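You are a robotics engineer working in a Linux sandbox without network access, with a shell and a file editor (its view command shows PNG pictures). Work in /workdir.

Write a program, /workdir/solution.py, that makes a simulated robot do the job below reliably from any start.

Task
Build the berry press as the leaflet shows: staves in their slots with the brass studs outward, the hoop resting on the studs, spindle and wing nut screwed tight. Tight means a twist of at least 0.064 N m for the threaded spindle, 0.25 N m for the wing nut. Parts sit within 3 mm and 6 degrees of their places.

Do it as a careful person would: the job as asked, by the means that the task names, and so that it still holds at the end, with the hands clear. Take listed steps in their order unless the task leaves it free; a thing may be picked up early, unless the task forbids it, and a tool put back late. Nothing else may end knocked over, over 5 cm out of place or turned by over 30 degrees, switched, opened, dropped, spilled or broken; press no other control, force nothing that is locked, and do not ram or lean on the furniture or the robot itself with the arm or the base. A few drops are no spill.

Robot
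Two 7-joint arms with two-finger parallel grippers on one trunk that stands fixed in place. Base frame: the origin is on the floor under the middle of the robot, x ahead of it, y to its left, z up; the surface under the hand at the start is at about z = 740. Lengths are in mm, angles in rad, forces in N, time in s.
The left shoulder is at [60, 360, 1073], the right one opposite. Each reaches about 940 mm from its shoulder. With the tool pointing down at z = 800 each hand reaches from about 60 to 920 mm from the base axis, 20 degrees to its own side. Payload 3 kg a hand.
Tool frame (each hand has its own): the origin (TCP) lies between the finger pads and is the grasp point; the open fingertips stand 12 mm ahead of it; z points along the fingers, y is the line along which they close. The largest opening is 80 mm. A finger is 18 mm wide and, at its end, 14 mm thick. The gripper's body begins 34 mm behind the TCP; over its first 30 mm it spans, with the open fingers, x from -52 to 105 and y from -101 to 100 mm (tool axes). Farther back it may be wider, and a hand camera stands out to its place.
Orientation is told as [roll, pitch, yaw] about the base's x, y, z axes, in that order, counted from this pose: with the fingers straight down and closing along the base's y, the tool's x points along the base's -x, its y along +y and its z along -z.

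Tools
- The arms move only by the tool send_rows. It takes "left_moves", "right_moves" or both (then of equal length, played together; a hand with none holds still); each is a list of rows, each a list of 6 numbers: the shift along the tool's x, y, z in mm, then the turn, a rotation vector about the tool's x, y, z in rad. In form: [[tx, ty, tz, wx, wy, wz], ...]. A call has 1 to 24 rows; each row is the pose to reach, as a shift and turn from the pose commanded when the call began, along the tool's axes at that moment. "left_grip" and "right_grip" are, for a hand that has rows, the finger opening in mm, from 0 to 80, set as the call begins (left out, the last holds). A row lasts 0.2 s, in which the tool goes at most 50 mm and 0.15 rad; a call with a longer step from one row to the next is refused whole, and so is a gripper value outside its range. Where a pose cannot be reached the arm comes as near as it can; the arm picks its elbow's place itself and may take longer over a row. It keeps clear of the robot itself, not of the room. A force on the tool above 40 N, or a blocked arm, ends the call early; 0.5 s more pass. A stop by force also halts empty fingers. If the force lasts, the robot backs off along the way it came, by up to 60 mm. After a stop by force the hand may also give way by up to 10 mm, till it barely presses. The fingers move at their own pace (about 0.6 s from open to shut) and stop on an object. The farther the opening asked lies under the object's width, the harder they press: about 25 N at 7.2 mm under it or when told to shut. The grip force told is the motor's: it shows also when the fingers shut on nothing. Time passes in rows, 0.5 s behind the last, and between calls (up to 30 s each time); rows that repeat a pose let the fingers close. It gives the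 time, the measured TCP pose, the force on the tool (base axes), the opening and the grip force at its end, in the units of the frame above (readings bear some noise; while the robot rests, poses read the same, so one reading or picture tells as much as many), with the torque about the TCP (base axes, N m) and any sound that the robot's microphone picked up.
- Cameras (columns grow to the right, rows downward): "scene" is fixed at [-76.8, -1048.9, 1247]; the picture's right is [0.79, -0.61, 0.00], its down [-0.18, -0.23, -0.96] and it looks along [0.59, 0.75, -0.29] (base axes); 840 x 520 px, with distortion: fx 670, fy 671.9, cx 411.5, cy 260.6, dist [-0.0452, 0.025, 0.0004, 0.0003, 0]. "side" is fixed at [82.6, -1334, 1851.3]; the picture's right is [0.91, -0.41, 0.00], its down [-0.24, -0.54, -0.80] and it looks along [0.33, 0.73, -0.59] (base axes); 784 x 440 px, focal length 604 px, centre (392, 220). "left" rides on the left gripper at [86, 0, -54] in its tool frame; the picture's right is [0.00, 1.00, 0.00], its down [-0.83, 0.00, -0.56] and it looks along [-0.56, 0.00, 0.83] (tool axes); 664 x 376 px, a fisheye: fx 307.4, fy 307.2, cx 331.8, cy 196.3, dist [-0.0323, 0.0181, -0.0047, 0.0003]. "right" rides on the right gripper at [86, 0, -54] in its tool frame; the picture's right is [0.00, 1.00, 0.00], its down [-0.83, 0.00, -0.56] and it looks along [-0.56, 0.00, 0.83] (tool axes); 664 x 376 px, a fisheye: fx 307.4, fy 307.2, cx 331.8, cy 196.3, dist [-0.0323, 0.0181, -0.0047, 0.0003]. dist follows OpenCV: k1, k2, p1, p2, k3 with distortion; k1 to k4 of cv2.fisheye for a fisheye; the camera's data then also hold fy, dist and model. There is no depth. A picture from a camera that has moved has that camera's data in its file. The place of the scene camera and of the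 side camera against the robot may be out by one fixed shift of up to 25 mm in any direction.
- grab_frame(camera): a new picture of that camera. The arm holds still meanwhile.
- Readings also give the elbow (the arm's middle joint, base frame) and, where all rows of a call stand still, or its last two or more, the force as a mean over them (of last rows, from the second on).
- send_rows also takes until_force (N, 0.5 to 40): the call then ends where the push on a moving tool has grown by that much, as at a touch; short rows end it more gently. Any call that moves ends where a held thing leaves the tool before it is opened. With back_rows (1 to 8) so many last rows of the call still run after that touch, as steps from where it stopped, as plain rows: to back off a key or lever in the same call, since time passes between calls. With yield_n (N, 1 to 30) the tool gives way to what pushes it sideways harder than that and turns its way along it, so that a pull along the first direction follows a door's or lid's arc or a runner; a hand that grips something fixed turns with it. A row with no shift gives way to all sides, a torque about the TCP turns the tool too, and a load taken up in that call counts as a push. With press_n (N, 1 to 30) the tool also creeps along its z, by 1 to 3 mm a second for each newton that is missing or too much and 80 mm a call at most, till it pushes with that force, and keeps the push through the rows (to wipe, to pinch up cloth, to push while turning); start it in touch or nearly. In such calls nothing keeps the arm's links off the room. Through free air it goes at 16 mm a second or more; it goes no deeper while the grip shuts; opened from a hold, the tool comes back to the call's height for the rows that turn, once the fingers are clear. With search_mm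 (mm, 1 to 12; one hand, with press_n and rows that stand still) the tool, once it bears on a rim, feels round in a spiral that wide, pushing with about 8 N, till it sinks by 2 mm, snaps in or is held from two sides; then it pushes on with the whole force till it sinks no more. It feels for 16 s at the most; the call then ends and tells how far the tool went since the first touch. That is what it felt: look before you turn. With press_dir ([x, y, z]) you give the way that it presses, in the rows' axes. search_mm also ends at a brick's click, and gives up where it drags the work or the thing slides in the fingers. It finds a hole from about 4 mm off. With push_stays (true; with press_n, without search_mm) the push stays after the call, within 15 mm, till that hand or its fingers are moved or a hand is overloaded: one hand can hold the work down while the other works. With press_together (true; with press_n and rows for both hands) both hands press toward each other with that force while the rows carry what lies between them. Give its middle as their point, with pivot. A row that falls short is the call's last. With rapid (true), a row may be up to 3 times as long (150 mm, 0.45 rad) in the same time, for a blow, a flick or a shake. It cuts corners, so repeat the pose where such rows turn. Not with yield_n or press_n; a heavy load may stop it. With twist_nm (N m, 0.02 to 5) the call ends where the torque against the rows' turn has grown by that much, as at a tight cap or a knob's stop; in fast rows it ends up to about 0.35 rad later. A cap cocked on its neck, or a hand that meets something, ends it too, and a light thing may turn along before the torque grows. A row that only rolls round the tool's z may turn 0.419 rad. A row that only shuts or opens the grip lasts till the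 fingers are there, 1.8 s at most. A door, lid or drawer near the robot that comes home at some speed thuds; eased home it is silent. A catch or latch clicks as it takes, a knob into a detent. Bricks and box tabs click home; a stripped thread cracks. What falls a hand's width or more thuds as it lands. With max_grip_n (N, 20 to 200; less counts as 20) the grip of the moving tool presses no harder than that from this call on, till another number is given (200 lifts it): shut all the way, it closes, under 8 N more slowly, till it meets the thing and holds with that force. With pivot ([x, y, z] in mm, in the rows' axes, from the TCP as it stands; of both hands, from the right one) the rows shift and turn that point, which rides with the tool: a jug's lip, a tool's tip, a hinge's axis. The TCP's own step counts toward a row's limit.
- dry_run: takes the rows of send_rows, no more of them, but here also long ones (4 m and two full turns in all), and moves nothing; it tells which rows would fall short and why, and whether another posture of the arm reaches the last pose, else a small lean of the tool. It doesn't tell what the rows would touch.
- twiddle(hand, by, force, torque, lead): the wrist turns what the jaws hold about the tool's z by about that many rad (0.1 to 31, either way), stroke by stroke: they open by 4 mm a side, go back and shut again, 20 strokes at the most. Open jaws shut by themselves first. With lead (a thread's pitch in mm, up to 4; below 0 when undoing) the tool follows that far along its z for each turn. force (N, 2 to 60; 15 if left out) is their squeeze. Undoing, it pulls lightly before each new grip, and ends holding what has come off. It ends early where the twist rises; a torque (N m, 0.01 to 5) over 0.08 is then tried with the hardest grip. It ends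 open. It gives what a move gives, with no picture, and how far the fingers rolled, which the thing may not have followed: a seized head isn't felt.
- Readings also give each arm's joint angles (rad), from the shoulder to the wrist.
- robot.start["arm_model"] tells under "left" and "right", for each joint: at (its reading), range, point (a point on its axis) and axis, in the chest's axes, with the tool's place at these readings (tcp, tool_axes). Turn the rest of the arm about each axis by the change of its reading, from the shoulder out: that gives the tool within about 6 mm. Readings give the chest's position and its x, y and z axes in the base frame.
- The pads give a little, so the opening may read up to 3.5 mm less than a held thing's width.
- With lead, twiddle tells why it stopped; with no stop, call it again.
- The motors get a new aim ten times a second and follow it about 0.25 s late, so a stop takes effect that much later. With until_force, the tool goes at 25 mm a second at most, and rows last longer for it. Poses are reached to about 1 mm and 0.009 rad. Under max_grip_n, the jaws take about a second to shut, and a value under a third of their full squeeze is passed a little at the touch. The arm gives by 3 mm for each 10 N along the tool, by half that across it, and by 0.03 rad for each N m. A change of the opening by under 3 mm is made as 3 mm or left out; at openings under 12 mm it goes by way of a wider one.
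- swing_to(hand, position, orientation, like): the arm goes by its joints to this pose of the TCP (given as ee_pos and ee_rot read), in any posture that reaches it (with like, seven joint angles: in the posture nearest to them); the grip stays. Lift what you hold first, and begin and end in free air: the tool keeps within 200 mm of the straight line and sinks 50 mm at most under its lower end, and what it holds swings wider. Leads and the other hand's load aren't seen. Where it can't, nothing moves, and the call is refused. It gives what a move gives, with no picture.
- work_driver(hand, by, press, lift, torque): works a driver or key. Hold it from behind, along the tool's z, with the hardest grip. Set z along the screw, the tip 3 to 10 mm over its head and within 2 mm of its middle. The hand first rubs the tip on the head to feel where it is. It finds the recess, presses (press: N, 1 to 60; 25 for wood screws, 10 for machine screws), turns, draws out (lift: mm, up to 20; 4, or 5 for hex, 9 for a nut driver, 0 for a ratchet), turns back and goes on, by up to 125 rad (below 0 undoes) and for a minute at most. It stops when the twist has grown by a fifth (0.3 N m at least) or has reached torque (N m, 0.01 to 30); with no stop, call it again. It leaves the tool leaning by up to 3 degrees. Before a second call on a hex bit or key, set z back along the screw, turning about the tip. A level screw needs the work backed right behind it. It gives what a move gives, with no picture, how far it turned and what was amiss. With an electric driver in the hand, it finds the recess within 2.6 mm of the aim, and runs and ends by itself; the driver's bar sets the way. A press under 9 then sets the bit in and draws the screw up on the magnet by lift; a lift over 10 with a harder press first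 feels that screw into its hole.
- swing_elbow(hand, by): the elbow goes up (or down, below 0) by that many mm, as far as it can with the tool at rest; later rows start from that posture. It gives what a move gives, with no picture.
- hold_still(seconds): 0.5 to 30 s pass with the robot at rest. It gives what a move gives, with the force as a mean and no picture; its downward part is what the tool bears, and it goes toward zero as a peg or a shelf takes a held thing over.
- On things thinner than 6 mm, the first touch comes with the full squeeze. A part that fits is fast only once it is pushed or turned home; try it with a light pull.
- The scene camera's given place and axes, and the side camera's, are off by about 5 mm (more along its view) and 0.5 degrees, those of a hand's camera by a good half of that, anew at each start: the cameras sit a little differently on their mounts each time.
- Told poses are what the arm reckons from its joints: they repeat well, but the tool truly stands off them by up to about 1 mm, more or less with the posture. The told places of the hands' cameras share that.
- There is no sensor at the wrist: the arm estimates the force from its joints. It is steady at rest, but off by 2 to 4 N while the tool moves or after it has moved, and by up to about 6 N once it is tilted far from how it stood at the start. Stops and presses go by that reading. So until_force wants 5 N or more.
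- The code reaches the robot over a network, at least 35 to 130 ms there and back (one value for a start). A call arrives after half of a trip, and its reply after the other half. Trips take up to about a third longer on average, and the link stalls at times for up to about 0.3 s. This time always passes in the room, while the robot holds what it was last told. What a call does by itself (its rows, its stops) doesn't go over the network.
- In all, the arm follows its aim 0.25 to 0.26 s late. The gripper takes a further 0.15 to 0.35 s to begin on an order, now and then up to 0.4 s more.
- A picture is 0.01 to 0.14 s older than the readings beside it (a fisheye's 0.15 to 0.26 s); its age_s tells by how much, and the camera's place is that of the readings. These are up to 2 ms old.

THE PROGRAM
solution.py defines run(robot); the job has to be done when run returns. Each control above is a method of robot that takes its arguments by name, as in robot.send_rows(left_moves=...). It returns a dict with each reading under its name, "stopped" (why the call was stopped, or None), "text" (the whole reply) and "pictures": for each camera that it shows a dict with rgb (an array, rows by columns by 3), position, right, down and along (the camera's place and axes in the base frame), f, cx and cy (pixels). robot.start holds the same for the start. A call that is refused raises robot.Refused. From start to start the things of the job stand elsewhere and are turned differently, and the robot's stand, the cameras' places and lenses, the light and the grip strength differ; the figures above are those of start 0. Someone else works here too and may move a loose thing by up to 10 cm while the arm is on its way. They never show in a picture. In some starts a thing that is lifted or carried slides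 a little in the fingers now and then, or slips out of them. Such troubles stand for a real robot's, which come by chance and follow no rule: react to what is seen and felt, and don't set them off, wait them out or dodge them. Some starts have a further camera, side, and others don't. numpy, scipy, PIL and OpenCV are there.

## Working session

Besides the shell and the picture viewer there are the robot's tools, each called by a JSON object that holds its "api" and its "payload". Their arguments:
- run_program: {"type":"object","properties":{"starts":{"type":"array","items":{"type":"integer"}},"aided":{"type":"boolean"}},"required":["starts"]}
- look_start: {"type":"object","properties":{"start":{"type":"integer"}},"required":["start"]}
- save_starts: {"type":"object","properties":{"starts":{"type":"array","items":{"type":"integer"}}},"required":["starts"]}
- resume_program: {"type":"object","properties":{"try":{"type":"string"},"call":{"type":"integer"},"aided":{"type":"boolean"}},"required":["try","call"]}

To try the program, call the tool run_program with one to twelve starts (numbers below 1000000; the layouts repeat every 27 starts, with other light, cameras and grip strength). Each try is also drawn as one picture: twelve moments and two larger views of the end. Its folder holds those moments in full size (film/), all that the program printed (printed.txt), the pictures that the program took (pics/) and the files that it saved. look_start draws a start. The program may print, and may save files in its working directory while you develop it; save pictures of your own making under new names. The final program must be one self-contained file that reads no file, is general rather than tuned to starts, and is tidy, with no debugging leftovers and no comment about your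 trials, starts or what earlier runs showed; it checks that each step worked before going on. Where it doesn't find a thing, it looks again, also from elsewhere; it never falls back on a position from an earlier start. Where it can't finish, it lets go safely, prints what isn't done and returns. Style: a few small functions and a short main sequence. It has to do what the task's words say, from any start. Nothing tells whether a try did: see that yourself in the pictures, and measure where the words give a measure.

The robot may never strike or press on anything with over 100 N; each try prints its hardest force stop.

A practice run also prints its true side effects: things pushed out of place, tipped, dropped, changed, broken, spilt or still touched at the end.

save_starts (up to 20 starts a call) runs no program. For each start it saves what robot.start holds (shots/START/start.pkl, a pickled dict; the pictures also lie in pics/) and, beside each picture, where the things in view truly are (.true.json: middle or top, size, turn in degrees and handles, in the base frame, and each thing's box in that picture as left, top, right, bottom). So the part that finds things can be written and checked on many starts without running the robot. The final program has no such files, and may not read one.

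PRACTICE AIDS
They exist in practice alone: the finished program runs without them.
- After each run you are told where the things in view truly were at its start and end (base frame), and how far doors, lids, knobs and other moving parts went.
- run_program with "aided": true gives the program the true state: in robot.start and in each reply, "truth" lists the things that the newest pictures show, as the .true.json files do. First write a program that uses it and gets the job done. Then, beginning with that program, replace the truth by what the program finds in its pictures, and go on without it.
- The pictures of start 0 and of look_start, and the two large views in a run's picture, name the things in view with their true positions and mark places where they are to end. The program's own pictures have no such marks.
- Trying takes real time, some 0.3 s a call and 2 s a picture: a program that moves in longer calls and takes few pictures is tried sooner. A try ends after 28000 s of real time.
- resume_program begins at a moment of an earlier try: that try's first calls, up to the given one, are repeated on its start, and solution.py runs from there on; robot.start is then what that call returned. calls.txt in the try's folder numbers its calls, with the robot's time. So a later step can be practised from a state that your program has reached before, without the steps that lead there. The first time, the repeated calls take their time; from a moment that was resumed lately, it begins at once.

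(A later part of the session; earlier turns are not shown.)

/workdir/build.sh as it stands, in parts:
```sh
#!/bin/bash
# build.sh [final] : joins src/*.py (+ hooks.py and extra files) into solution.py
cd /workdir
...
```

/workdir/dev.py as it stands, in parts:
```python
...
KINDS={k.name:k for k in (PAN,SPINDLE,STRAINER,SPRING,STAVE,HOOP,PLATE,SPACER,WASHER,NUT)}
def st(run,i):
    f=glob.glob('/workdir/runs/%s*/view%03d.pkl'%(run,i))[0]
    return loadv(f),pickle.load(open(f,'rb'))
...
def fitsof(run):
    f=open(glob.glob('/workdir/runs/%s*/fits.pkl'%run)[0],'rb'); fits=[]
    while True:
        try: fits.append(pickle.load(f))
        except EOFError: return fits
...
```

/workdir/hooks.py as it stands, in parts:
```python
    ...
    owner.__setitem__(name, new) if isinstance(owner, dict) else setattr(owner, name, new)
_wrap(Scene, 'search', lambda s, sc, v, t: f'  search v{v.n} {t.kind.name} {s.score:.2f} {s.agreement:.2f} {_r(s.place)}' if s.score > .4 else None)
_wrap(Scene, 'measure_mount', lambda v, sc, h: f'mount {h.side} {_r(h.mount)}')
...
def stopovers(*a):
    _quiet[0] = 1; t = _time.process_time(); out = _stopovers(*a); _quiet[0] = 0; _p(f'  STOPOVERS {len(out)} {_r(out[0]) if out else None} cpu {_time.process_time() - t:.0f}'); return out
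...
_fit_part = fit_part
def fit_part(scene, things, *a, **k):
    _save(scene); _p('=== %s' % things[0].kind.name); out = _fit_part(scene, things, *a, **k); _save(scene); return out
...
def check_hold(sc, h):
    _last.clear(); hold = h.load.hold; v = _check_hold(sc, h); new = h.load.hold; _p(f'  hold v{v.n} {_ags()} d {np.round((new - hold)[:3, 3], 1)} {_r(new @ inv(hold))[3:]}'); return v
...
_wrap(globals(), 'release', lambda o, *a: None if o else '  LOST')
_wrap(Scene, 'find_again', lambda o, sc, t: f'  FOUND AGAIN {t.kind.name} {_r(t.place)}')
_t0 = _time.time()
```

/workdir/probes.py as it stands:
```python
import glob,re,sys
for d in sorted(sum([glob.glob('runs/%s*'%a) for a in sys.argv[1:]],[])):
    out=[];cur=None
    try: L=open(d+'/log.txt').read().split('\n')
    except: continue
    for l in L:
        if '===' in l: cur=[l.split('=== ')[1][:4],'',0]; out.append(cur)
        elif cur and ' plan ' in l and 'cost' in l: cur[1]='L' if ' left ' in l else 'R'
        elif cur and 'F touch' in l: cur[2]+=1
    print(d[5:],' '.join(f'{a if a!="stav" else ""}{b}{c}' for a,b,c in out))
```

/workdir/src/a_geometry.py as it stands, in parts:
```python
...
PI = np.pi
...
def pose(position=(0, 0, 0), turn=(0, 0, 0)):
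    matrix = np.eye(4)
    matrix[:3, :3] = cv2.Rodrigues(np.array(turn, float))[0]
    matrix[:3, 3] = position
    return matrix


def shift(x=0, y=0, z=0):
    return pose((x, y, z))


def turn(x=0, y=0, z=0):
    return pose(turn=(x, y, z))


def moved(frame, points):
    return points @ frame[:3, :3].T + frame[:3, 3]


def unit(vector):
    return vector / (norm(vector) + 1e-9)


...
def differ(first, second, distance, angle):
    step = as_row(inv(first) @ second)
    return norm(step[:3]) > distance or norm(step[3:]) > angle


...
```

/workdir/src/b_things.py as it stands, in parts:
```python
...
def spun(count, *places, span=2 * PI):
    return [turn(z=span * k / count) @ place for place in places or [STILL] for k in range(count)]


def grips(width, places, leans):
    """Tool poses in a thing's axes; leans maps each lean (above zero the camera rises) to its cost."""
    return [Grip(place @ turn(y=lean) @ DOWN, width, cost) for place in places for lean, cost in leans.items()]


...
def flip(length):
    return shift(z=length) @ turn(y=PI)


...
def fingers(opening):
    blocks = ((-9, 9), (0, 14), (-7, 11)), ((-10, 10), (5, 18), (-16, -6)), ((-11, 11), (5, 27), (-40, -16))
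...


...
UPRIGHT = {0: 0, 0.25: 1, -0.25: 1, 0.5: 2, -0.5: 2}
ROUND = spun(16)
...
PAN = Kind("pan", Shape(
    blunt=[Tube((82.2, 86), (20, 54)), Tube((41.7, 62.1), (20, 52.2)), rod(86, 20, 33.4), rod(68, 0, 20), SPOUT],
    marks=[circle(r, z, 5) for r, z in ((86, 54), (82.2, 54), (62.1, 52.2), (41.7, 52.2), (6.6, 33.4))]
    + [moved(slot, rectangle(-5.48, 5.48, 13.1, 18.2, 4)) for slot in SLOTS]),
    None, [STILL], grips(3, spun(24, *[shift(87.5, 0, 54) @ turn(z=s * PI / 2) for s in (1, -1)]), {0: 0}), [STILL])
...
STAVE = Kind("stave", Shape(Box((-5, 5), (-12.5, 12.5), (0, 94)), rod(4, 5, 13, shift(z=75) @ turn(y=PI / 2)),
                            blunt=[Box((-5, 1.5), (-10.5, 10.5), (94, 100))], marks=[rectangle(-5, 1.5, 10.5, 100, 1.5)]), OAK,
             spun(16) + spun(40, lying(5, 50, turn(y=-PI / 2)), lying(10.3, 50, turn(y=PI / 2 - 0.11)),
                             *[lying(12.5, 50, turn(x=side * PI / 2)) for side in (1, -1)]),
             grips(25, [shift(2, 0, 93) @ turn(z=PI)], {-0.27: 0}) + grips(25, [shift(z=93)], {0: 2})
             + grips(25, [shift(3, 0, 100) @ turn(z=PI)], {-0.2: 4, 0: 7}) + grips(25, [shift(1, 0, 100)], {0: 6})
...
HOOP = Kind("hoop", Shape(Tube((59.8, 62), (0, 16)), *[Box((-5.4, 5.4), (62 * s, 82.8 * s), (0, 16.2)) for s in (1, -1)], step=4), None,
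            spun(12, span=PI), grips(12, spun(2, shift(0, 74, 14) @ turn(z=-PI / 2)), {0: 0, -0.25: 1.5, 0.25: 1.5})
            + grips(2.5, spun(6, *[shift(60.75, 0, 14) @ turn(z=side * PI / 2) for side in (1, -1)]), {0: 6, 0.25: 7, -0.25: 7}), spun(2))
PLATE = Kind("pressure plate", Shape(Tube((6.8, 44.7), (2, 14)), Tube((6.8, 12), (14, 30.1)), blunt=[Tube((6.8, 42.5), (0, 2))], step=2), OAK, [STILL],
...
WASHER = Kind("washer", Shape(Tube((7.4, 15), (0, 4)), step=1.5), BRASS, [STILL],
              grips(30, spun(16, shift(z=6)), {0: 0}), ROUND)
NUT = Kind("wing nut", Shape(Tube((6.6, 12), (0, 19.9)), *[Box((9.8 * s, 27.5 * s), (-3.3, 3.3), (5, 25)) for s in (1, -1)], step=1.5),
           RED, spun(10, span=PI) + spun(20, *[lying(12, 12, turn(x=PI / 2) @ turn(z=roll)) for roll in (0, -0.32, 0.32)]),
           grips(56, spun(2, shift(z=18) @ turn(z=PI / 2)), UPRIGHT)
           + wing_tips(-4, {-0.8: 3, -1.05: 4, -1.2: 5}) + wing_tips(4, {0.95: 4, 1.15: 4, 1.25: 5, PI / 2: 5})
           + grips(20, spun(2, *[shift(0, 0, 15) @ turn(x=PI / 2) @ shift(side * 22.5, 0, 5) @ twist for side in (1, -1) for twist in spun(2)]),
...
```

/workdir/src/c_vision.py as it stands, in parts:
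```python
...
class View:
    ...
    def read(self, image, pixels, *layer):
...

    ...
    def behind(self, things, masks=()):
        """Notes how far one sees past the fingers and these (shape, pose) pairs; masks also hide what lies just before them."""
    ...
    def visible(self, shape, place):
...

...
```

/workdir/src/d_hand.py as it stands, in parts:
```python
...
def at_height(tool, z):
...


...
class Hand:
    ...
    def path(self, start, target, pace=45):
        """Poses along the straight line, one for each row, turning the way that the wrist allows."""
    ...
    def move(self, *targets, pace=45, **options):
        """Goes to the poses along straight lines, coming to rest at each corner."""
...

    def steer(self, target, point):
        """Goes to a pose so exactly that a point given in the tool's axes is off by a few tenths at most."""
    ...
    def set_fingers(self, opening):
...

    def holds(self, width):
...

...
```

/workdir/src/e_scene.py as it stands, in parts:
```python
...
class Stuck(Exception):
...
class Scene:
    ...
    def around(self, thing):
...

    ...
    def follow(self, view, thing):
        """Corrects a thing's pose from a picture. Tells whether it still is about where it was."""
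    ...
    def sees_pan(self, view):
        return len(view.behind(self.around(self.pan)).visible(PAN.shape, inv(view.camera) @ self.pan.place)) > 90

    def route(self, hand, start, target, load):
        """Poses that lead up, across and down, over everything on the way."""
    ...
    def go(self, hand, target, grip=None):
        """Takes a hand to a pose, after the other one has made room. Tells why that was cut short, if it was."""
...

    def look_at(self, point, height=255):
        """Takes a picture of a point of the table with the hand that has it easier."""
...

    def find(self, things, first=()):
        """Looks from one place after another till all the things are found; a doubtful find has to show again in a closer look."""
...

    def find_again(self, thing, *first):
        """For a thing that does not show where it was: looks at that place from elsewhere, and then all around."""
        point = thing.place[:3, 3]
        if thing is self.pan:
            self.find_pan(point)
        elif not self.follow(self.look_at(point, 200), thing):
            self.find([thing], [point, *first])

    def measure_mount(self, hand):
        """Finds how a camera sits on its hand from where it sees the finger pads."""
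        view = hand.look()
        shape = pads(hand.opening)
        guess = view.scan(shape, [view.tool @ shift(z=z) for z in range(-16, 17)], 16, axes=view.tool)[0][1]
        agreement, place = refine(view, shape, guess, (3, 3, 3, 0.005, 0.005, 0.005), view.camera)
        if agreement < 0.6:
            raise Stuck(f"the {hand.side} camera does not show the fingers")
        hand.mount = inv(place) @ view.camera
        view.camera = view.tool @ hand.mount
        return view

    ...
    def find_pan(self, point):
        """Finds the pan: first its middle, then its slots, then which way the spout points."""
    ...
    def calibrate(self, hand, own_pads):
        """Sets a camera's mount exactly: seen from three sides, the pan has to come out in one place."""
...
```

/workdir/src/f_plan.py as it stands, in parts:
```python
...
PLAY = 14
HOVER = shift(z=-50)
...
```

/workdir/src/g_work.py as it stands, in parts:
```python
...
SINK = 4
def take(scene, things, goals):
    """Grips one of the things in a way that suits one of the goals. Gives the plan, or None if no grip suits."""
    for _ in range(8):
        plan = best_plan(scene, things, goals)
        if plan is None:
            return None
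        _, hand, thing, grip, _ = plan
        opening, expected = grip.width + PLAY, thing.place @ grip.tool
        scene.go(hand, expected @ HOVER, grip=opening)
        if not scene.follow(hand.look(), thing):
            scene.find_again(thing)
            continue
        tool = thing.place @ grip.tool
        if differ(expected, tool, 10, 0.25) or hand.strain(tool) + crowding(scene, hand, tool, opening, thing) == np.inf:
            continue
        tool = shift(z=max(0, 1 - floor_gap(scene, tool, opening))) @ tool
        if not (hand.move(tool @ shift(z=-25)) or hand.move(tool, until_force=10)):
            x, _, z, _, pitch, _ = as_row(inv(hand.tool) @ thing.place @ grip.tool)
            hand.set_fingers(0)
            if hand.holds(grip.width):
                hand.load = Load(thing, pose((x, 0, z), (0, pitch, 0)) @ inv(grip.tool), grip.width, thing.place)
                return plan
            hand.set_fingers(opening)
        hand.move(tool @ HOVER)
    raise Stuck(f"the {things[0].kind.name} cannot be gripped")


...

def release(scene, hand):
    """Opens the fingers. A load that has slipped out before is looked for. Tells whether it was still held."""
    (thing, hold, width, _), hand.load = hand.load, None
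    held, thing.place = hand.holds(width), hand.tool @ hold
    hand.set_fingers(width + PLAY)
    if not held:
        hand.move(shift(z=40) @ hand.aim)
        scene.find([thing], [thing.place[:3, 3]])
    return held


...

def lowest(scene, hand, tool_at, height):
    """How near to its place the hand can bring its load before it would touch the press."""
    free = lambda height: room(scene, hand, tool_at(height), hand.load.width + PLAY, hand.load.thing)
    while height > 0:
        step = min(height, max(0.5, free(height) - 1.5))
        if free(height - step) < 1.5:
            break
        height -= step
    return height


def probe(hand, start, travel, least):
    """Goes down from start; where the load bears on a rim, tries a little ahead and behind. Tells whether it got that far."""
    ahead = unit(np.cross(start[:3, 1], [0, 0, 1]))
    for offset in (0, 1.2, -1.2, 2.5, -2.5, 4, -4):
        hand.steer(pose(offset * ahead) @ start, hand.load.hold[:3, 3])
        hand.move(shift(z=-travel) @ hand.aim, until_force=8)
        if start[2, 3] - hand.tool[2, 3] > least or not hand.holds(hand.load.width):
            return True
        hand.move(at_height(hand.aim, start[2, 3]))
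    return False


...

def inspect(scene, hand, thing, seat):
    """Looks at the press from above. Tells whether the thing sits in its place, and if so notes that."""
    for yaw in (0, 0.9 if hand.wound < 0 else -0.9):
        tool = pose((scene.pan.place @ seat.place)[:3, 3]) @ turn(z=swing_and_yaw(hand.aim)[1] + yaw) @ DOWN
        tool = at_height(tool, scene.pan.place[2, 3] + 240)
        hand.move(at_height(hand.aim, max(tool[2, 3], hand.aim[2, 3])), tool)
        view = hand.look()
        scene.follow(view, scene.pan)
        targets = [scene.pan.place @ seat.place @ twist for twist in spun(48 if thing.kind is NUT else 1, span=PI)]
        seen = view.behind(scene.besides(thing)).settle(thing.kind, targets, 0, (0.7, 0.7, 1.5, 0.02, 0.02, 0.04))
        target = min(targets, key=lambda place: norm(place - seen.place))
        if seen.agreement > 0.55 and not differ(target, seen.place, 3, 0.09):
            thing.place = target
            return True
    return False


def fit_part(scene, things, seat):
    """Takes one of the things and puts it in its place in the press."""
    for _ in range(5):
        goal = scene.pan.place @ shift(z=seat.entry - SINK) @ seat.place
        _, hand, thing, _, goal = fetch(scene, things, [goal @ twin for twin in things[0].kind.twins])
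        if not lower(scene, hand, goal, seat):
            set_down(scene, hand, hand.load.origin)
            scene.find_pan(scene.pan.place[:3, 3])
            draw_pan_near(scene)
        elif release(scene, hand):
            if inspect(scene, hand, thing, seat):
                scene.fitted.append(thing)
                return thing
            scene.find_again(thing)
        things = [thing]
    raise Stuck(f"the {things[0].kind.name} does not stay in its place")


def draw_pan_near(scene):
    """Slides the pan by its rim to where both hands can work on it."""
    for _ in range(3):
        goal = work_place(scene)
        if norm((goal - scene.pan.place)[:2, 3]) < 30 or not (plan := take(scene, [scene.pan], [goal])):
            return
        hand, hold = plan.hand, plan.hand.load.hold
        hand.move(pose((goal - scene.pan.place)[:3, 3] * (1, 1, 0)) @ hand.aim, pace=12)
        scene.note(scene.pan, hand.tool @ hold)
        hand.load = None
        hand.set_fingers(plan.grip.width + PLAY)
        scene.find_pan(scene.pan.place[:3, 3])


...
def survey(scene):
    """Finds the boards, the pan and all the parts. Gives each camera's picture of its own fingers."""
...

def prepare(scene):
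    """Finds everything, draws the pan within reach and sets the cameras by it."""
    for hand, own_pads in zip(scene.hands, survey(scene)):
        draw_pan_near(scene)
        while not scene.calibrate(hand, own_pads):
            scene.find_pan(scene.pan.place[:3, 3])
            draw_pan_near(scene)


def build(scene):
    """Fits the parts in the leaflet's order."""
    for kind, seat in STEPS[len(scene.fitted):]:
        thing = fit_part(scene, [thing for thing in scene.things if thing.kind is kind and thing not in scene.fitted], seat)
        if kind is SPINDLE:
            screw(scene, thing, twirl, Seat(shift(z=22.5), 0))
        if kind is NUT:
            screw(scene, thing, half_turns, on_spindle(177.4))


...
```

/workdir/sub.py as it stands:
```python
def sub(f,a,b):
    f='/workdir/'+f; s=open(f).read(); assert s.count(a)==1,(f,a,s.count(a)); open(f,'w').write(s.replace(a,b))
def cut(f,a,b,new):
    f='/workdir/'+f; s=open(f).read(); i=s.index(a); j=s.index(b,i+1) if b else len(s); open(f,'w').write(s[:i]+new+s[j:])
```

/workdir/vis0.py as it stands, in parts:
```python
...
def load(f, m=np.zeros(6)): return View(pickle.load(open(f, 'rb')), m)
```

```bash
cd /workdir && python3 - <<'E'
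from sub import *
f='src/b_things.py'
sub(f,'grips(30, spun(16, shift(z=6)), {0: 0}), ROUND)','grips(30, spun(16, shift(z=6)), {0: 0}) + grips(30, spun(16, shift(z=11)), {0: 3}), ROUND + spun(16, flip(4)))')
sub(f,'grips(56, spun(2, shift(z=18) @ turn(z=PI / 2)), UPRIGHT)\n','grips(56, spun(2, shift(z=18) @ turn(z=PI / 2)), UPRIGHT) + grips(24, spun(2, shift(z=14)), {0: 4, 0.25: 5, -0.25: 5})\n')
sub(f,'{0: 0, -0.25: 1.5, 0.25: 1.5})','{0: 0, -0.25: 1.5, 0.25: 1.5, 0.6: 8})')
sub(f,'{0: 6, 0.25: 7, -0.25: 7})','{0: 6, 0.25: 7, -0.25: 7, 0.6: 9})')
f='src/e_scene.py'
cut(f,'    def find_again(self, thing, *first):','    def measure_mount','''    def find_again(self, thing, *places):
        """For a thing that does not show where it was: looks at the likely places from elsewhere, and then all around."""
        if thing is self.pan:
            return self.find_pan(thing.place[:3, 3])
        for thing.place in places:
            if self.follow(self.look_at(moved(thing.place, thing.kind.shape.middle), 200), thing):
                return
        self.find([thing], [place[:3, 3] for place in places])

''')
sub(f,'inv(view.camera) @ self.pan.place)) > 90','inv(view.camera) @ self.pan.place)) > 130')
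f='src/g_work.py'
sub(f,'''            scene.find_again(thing)
            continue
        tool =''','''            scene.find_again(thing, *[thing.place] * (attempt < 3))
            continue
        tool =''')
sub(f,'    for _ in range(8):\n        plan = best_plan','    for attempt in range(8):\n        plan = best_plan')
sub(f,'''        if not (hand.move(tool @ shift(z=-25)) or hand.move(tool, until_force=10)):
''','''        hand.move(tool @ shift(z=-25)) or hand.move(tool, pace=4, until_force=10)
        if not differ(hand.tool, tool, 3, 0.05):
''')
cut(f,'def release(scene, hand):','def lowest(','''def release(hand):
    """Opens the fingers. Tells whether the load was still between them."""
    (thing, hold, width, _), hand.load = hand.load, None
    held, thing.place = hand.holds(width), hand.tool @ hold
    hand.set_fingers(width + PLAY)
    return held


def set_down(scene, hand, place):
    """Puts the load gently at a free place."""
    thing, _, width, origin = hand.load
    tool_at = lambda height: shift(z=height) @ place @ inv(hand.load.hold)
    scene.go(hand, tool_at(40))
    if hand.holds(width):
        check_hold(scene, hand)
        hand.move(tool_at(40), tool_at(12))
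        hand.move(tool_at(-1), pace=2, until_force=6)
    held = release(hand)
    hand.move(hand.aim @ HOVER)
    if not held:
        scene.find_again(thing, origin, thing.place)


def fetch(scene, things, goals):
    """Takes one of the things for one of the goals; where no grip serves both, it is set down elsewhere first."""
    for _ in range(5):
        if plan := take(scene, things, goals):
            return plan
        if any(plan := take(scene, [thing], stopovers(scene, thing, goals)) for thing in things):
            set_down(scene, plan.hand, plan.goal)
        else:
            scene.find_again(things[0], things[0].place)
    raise Stuck(f"no hand can get at the {things[0].kind.name}")


''')
cut(f,'def probe(hand','def inspect(','''def probe(hand, start, travel):
    """Feels its way down from start. Tells whether the load got in, rather than bearing on a rim."""
    hand.steer(start, hand.load.hold[:3, 3])
    top, first = hand.aim, min(travel, 18)
    hand.move(shift(z=-first) @ top, pace=2, until_force=8)
    if start[2, 3] - hand.tool[2, 3] < first - 2:
        return False
    if travel > first:
        hand.move(shift(z=-travel) @ top, until_force=8)
    return True


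def lower(scene, hand, goal, seat):
    """Sets the load on its guide and takes it down as far as the hand can follow. Tells whether the hand may open."""
    thing, _, width, _ = hand.load
    twin = inv(scene.pan.place @ shift(z=seat.entry - SINK) @ seat.place) @ goal
    tool_at = lambda height: scene.pan.place @ shift(z=height) @ seat.place @ twin @ inv(hand.load.hold)
    scene.go(hand, scene.route(hand, hand.aim, tool_at(0), hand.load)[1])
    offsets = [0, -1, 1, 0, -2, 2, -3, 3]
    for _ in range(14):
        if not hand.holds(width):
            return True
        view = check_hold(scene, hand)
        if not offsets or scene.sees_pan(view) and not scene.follow(view, scene.pan):
            return False
        near = tool_at(seat.entry + 15)
        if differ(view.tool, near, 8, 0.08):
            above = at_height(near, max(near[2, 3], hand.aim[2, 3]))
            hand.move(above, above) or hand.move(near, until_force=8)
            continue
        ahead = pose(offsets.pop(0) * unit(np.cross(near[:3, 1], [0, 0, 1])))
        if probe(hand, ahead @ tool_at(seat.entry + 4), seat.entry + 4 - lowest(scene, hand, tool_at, seat.entry)):
            if not hand.holds(width) or thing.kind is not STAVE or check_hold(scene, hand) and norm((thing.place - scene.pan.place @ seat.place)[:2, 3]) < 4.5:
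                return True
        hand.move(at_height(hand.aim, near[2, 3]))
    return False


''')
sub(f,'seen.agreement > 0.55 and not differ','seen.agreement > 0.52 and not differ')
cut(f,'def fit_part(','def draw_pan_near','''def fit_part(scene, things, seat):
    """Takes one of the things and puts it in its place in the press."""
    for _ in range(6):
        goal = scene.pan.place @ shift(z=seat.entry - SINK) @ seat.place
        _, hand, thing, _, goal = fetch(scene, things, [goal @ twin for twin in things[0].kind.twins])
        things, origin = [thing], thing.place
        if lower(scene, hand, goal, seat):
            release(hand)
            if norm((thing.place - goal)[:2, 3]) < 30 and inspect(scene, hand, thing, seat):
                scene.fitted.append(thing)
                return thing
            scene.find_again(thing, origin, thing.place)
        else:
            set_down(scene, hand, origin)
            scene.find_pan(scene.pan.place[:3, 3])
            draw_pan_near(scene)
    raise Stuck(f"the {things[0].kind.name} does not stay in its place")


''')
cut(f,'def prepare(scene):','def build(','''def prepare(scene):
    """Finds everything, draws the pan within reach and sets the cameras by it."""
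    for hand, own_pads in zip(scene.hands, survey(scene)):
        for _ in range(3):
            draw_pan_near(scene)
            if scene.calibrate(hand, own_pads):
                break
            scene.find_pan(scene.pan.place[:3, 3])


''')
sub('hooks.py',"lambda o, sc, t: f'  FOUND AGAIN","lambda o, sc, t, *a: f'  FOUND AGAIN")
sub('hooks.py',"if s.score > .4 else","if s.score > .37 else")
E
python3 - <<'E'
import sys; sys.path.insert(0,'/workdir')
from dev import *
import re
for run in ('034_start121','034_start132','034_start114'):
    out=[]
    for m in re.finditer(r'hold v(\d+)',open(f'runs/{run}/log.txt').read()):
        v,d=st(run,int(m[1])); F=[f for f in fitsof(run) if f[0]==int(m[1]) and f[1]!='pan']
        if not F: continue
        things=[(KINDS[n].shape,p) for n,p,f in d['things'][1:] if f]+[(KINDS[F[0][1]].shape,F[0][2])]; P=d['things'][0][1]
        out.append((F[0][1][:4],len(v.behind(things).visible(PAN.shape,inv(v.camera)@P))))
    print(' '.join('%s%d'%o for o in out))
E
```

```text
spin350 spin410 stra91 stra0 stra88 stav457 stav424 stav410 stav394 stav399 stav374 stav374 stav355 stav341 stav323 stav312 stav245 stav304 stav195 stav281 stav230 stav260 stav217 stav249 stav208 hoop210 hoop208 pres171 spac124 spac121 wash125
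spin396 spin442 stra96 stav456 stav423 stav424 stav393 stav400 stav377 stav364 stav354 stav336 stav325 stav312 stav244 stav303 stav229 stav282 stav231 stav261 stav218 stav251 stav216 hoop214 hoop211 pres138 pres145 spac102 spac138 wash134 wing138
spin382 spin428 stra106 stav457 stav422 stav420 stav384 stav397 stav369 stav372 stav355 stav342 stav325 stav311 stav244 stav295 stav194 stav283 stav229 stav259 stav223 stav250 stav214 hoop210 hoop206 pres195 spac139 spac112 wash140
```

```bash
cd /workdir && sed -i 's/self.pan.place)) > 130/self.pan.place)) > 115/' src/e_scene.py
./build.sh && python3 -c "import ast;ast.parse(open('solution.py').read())" && timeout 500 python3 t14.py | tail -28 | cut -c1-150
```

```text
1284 solution.py
0 [-115.   36.] pan r1/0.0 spin r1/0.2 stra r0/0.8 spri r4/0.5 r3 r3 r3 l2 l2 r8 r8 l7 l7 l6 hoop l0/0.0 pres r0/0.0 spac r1/0.2 wash r0/0.0 4s
1 [-115.    0.] pan l0/0.0 spin r1/0.0 stra r1/0.8 spri r0/0.0 l3 l2 l2 r3 l6 l6 l7 l8 l11 l8 hoop l1/0.0 pres r0/0.0 spac r1/0.2 wash r0/0.0 4s
2 [-115.   36.] pan l0/0.0 spin r1/0.2 stra r2/0.8 spri r5/0.8 l3 l2 l2 r3 r4 l7 l7 l7 r9 l8 hoop l0/0.0 pres r0/0.0 spac r0/0.2 wash r0/0.0 4s
3 [-115.   36.] pan l3/0.0 spin r1/0.2 stra r1/0.8 spri r0/0.0 r3 r5 l5 l2 l2 l9 l11 l7 l7 l6 hoop l1/0.0 pres r0/0.0 spac r1/0.2 wash r0/0.0 5s
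4 [-115.    0.] pan l0/0.0 spin r1/0.2 stra r3/0.8 spri r0/0.0 l3 r5 l6 l2 l2 l9 l11 l7 l7 l6 hoop l2/0.0 pres r0/0.0 spac r2/0.2 wash r0/0.0 5s
5 [-115.   36.] pan r0/0.0 spin r1/0.2 stra r1/0.8 spri r0/0.0 r3 r3 r3 l2 l2 r7 r8 r9 l7 l6 hoop l0/0.0 pres r0/0.0 spac r1/0.2 wash r0/0.0 5s
6 [-115.   36.] pan r3/0.0 spin r1/0.2 stra r1/0.8 spri r5/0.5 r3 r4 l5 l2 l2 l10 l10 l8 l7 l8 hoop l1/0.0 pres r0/0.0 spac r1/0.2 wash r0/0.0 4s
7 [-115.   36.] pan r1/0.0 spin r1/0.2 stra r4/0.6 spri r4/0.8 r3 r3 r3 l2 l2 l10 r10 l7 l7 l6 hoop l1/0.0 pres r0/0.0 spac r2/0.2 wash r0/0.0 5s
8 [-115.   36.] pan r0/0.0 spin r1/0.2 stra r1/0.8 spri r0/0.0 r3 r3 r3 l2 l2 r8 r8 r9 l7 l6 hoop l6/0.2 pres r0/0.0 spac r1/0.2 wash r0/0.0 4s
9 [-115.   36.] pan r0/0.0 spin r1/0.2 stra r0/0.8 spri r0/0.0 r3 r3 r3 l2 l2 r8 r9 l7 l7 l6 hoop l0/0.0 pres r0/0.0 spac r1/0.2 wash r0/0.0 4s
10 [-115.   36.] pan r0/0.0 spin r1/0.2 stra r1/0.8 spri r0/0.0 r3 r4 l6 l2 l2 l10 l11 l7 l7 l6 hoop l4/0.0 pres r0/0.0 spac r1/0.2 wash r0/0.0 5s
11 [-115.   36.] pan r0/0.0 spin r1/0.2 stra r1/0.8 spri r4/0.8 r3 r3 r3 l2 l2 r9 r10 l7 l7 l6 hoop l1/0.0 pres r0/0.0 spac r1/0.2 wash r0/0.0 5s
12 [-115.    0.] pan l0/0.0 spin r1/0.2 stra r1/0.8 spri r0/0.0 r3 l6 l4 l2 l2 l9 l10 l8 l7 l6 hoop l1/0.0 pres r0/0.0 spac r0/0.2 wash r0/0.0 5s
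13 [-115.    0.] pan l0/0.0 spin r1/0.2 stra r1/0.8 spri r0/0.0 l3 r3 l4 l2 l2 l8 l11 l8 l7 l6 hoop l1/0.0 pres r0/0.0 spac r0/0.2 wash r0/0.0 4s
14 [-115.   36.] pan r0/0.0 spin r1/0.2 stra r1/0.8 spri r0/0.0 r3 r3 r3 l2 l2 r8 r9 l7 l7 l6 hoop l0/0.0 pres r0/0.0 spac r1/0.2 wash r0/0.0 4s
15 [-115.   36.] pan r0/0.0 spin r1/0.2 stra r2/0.6 spri r0/0.0 r3 r3 r3 l2 l2 r9 r9 l7 l7 l6 hoop l0/0.0 pres r0/0.0 spac r2/0.2 wash r0/0.0 4s
16 [-115.   36.] pan r0/0.0 spin r1/0.2 stra r1/0.8 spri r13/0.5 l3 r3 r3 l2 l2 l9 r9 l7 l7 l6 hoop l1/0.0 pres r0/0.0 spac r1/0.2 wash r0/0.0 4s
17 [-115.   36.] pan r0/0.0 spin r1/0.2 stra r1/0.8 spri r3/0.5 r3 r3 r4 l2 l2 l10 l11 l7 l7 l6 hoop l2/0.0 pres r0/0.0 spac r1/0.2 wash r0/0.0 4s
18 [-115.   12.] pan l0/0.0 spin r1/0.2 stra r0/0.8 spri r3/0.5 l3 r3 l4 l2 l2 l9 l10 l8 l7 l6 hoop l1/0.0 pres r0/0.0 spac r1/0.0 wash r0/0.0 5s
19 [-103.   12.] pan l0/0.0 spin r1/0.2 stra r11/0.8 spri r0/0.0 r3 r5 l4 l2 l2 l10 l11 l6 l7 l8 hoop l1/0.0 pres r0/0.2 spac r1/0.2 wash r0/0.0 4s
20 [-115.   24.] pan l0/0.0 spin r1/0.2 stra r1/0.8 spri r3/0.5 l3 l6 l4 l2 l2 l9 l11 l7 l7 l8 hoop l1/0.0 pres l0/0.0 spac r2/0.2 wash r1/0.0 7s
21 [-115.   36.] pan r0/0.0 spin r2/0.2 stra r1/0.8 spri r0/0.0 r3 r3 r3 l2 l2 r8 r8 r9 l7 l6 hoop l1/0.0 pres r0/0.0 spac r1/0.2 wash r0/0.0 7s
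22 [-115.   36.] pan r0/0.0 spin r1/0.2 stra r1/0.8 spri r0/0.0 r3 r3 r4 l2 l2 l10 l11 l7 l7 l6 hoop l2/0.0 pres r0/0.0 spac r1/0.2 wash r0/0.0 5s
23 [-115.   36.] pan r0/0.0 spin r1/0.2 stra r0/0.8 spri r0/0.0 r3 r3 r3 l2 l2 l9 r10 l7 l7 l6 hoop l1/0.0 pres r0/0.2 spac r1/0.2 wash r0/0.0 7s
24 [-115.   36.] pan r0/0.0 spin r1/0.2 stra r0/0.8 spri r0/0.0 r3 r3 r3 l3 l2 r8 r8 r9 l7 l6 hoop l7/0.2 pres r1/0.2 spac r1/0.2 wash r0/0.0 7s
25 [-115.   36.] pan r0/0.0 spin r1/0.2 stra r0/0.8 spri r0/0.0 r3 r3 r3 l2 l2 r8 r8 l8 l7 l6 hoop l0/0.0 pres r1/0.1 spac r1/0.0 wash r0/0.0 8s
26 [-115.   36.] pan r0/0.0 spin r2/0.2 stra r0/0.8 spri r3/0.5 r3 r3 r3 l2 l0 r8 r8 r10 l6 l8 hoop l1/0.0 pres r0/0.2 spac r1/0.2 wash r0/0.0 7s
```

```bash
cd /workdir && wc -l src/*.py solution.py && ls runs | tail -20
```

```text
   158 src/a_geometry.py
   121 src/b_things.py
   179 src/c_vision.py
   113 src/d_hand.py
   229 src/e_scene.py
    99 src/f_plan.py
   295 src/g_work.py
  1284 solution.py
  2478 total
029_start66
030_start66
031_start66
032_start66
033_start100
033_start105
033_start81
033_start87
034_start108
034_start109
034_start110
034_start114
034_start115
034_start117
034_start121
034_start124
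034_start127
034_start128
034_start132
034_start134
```

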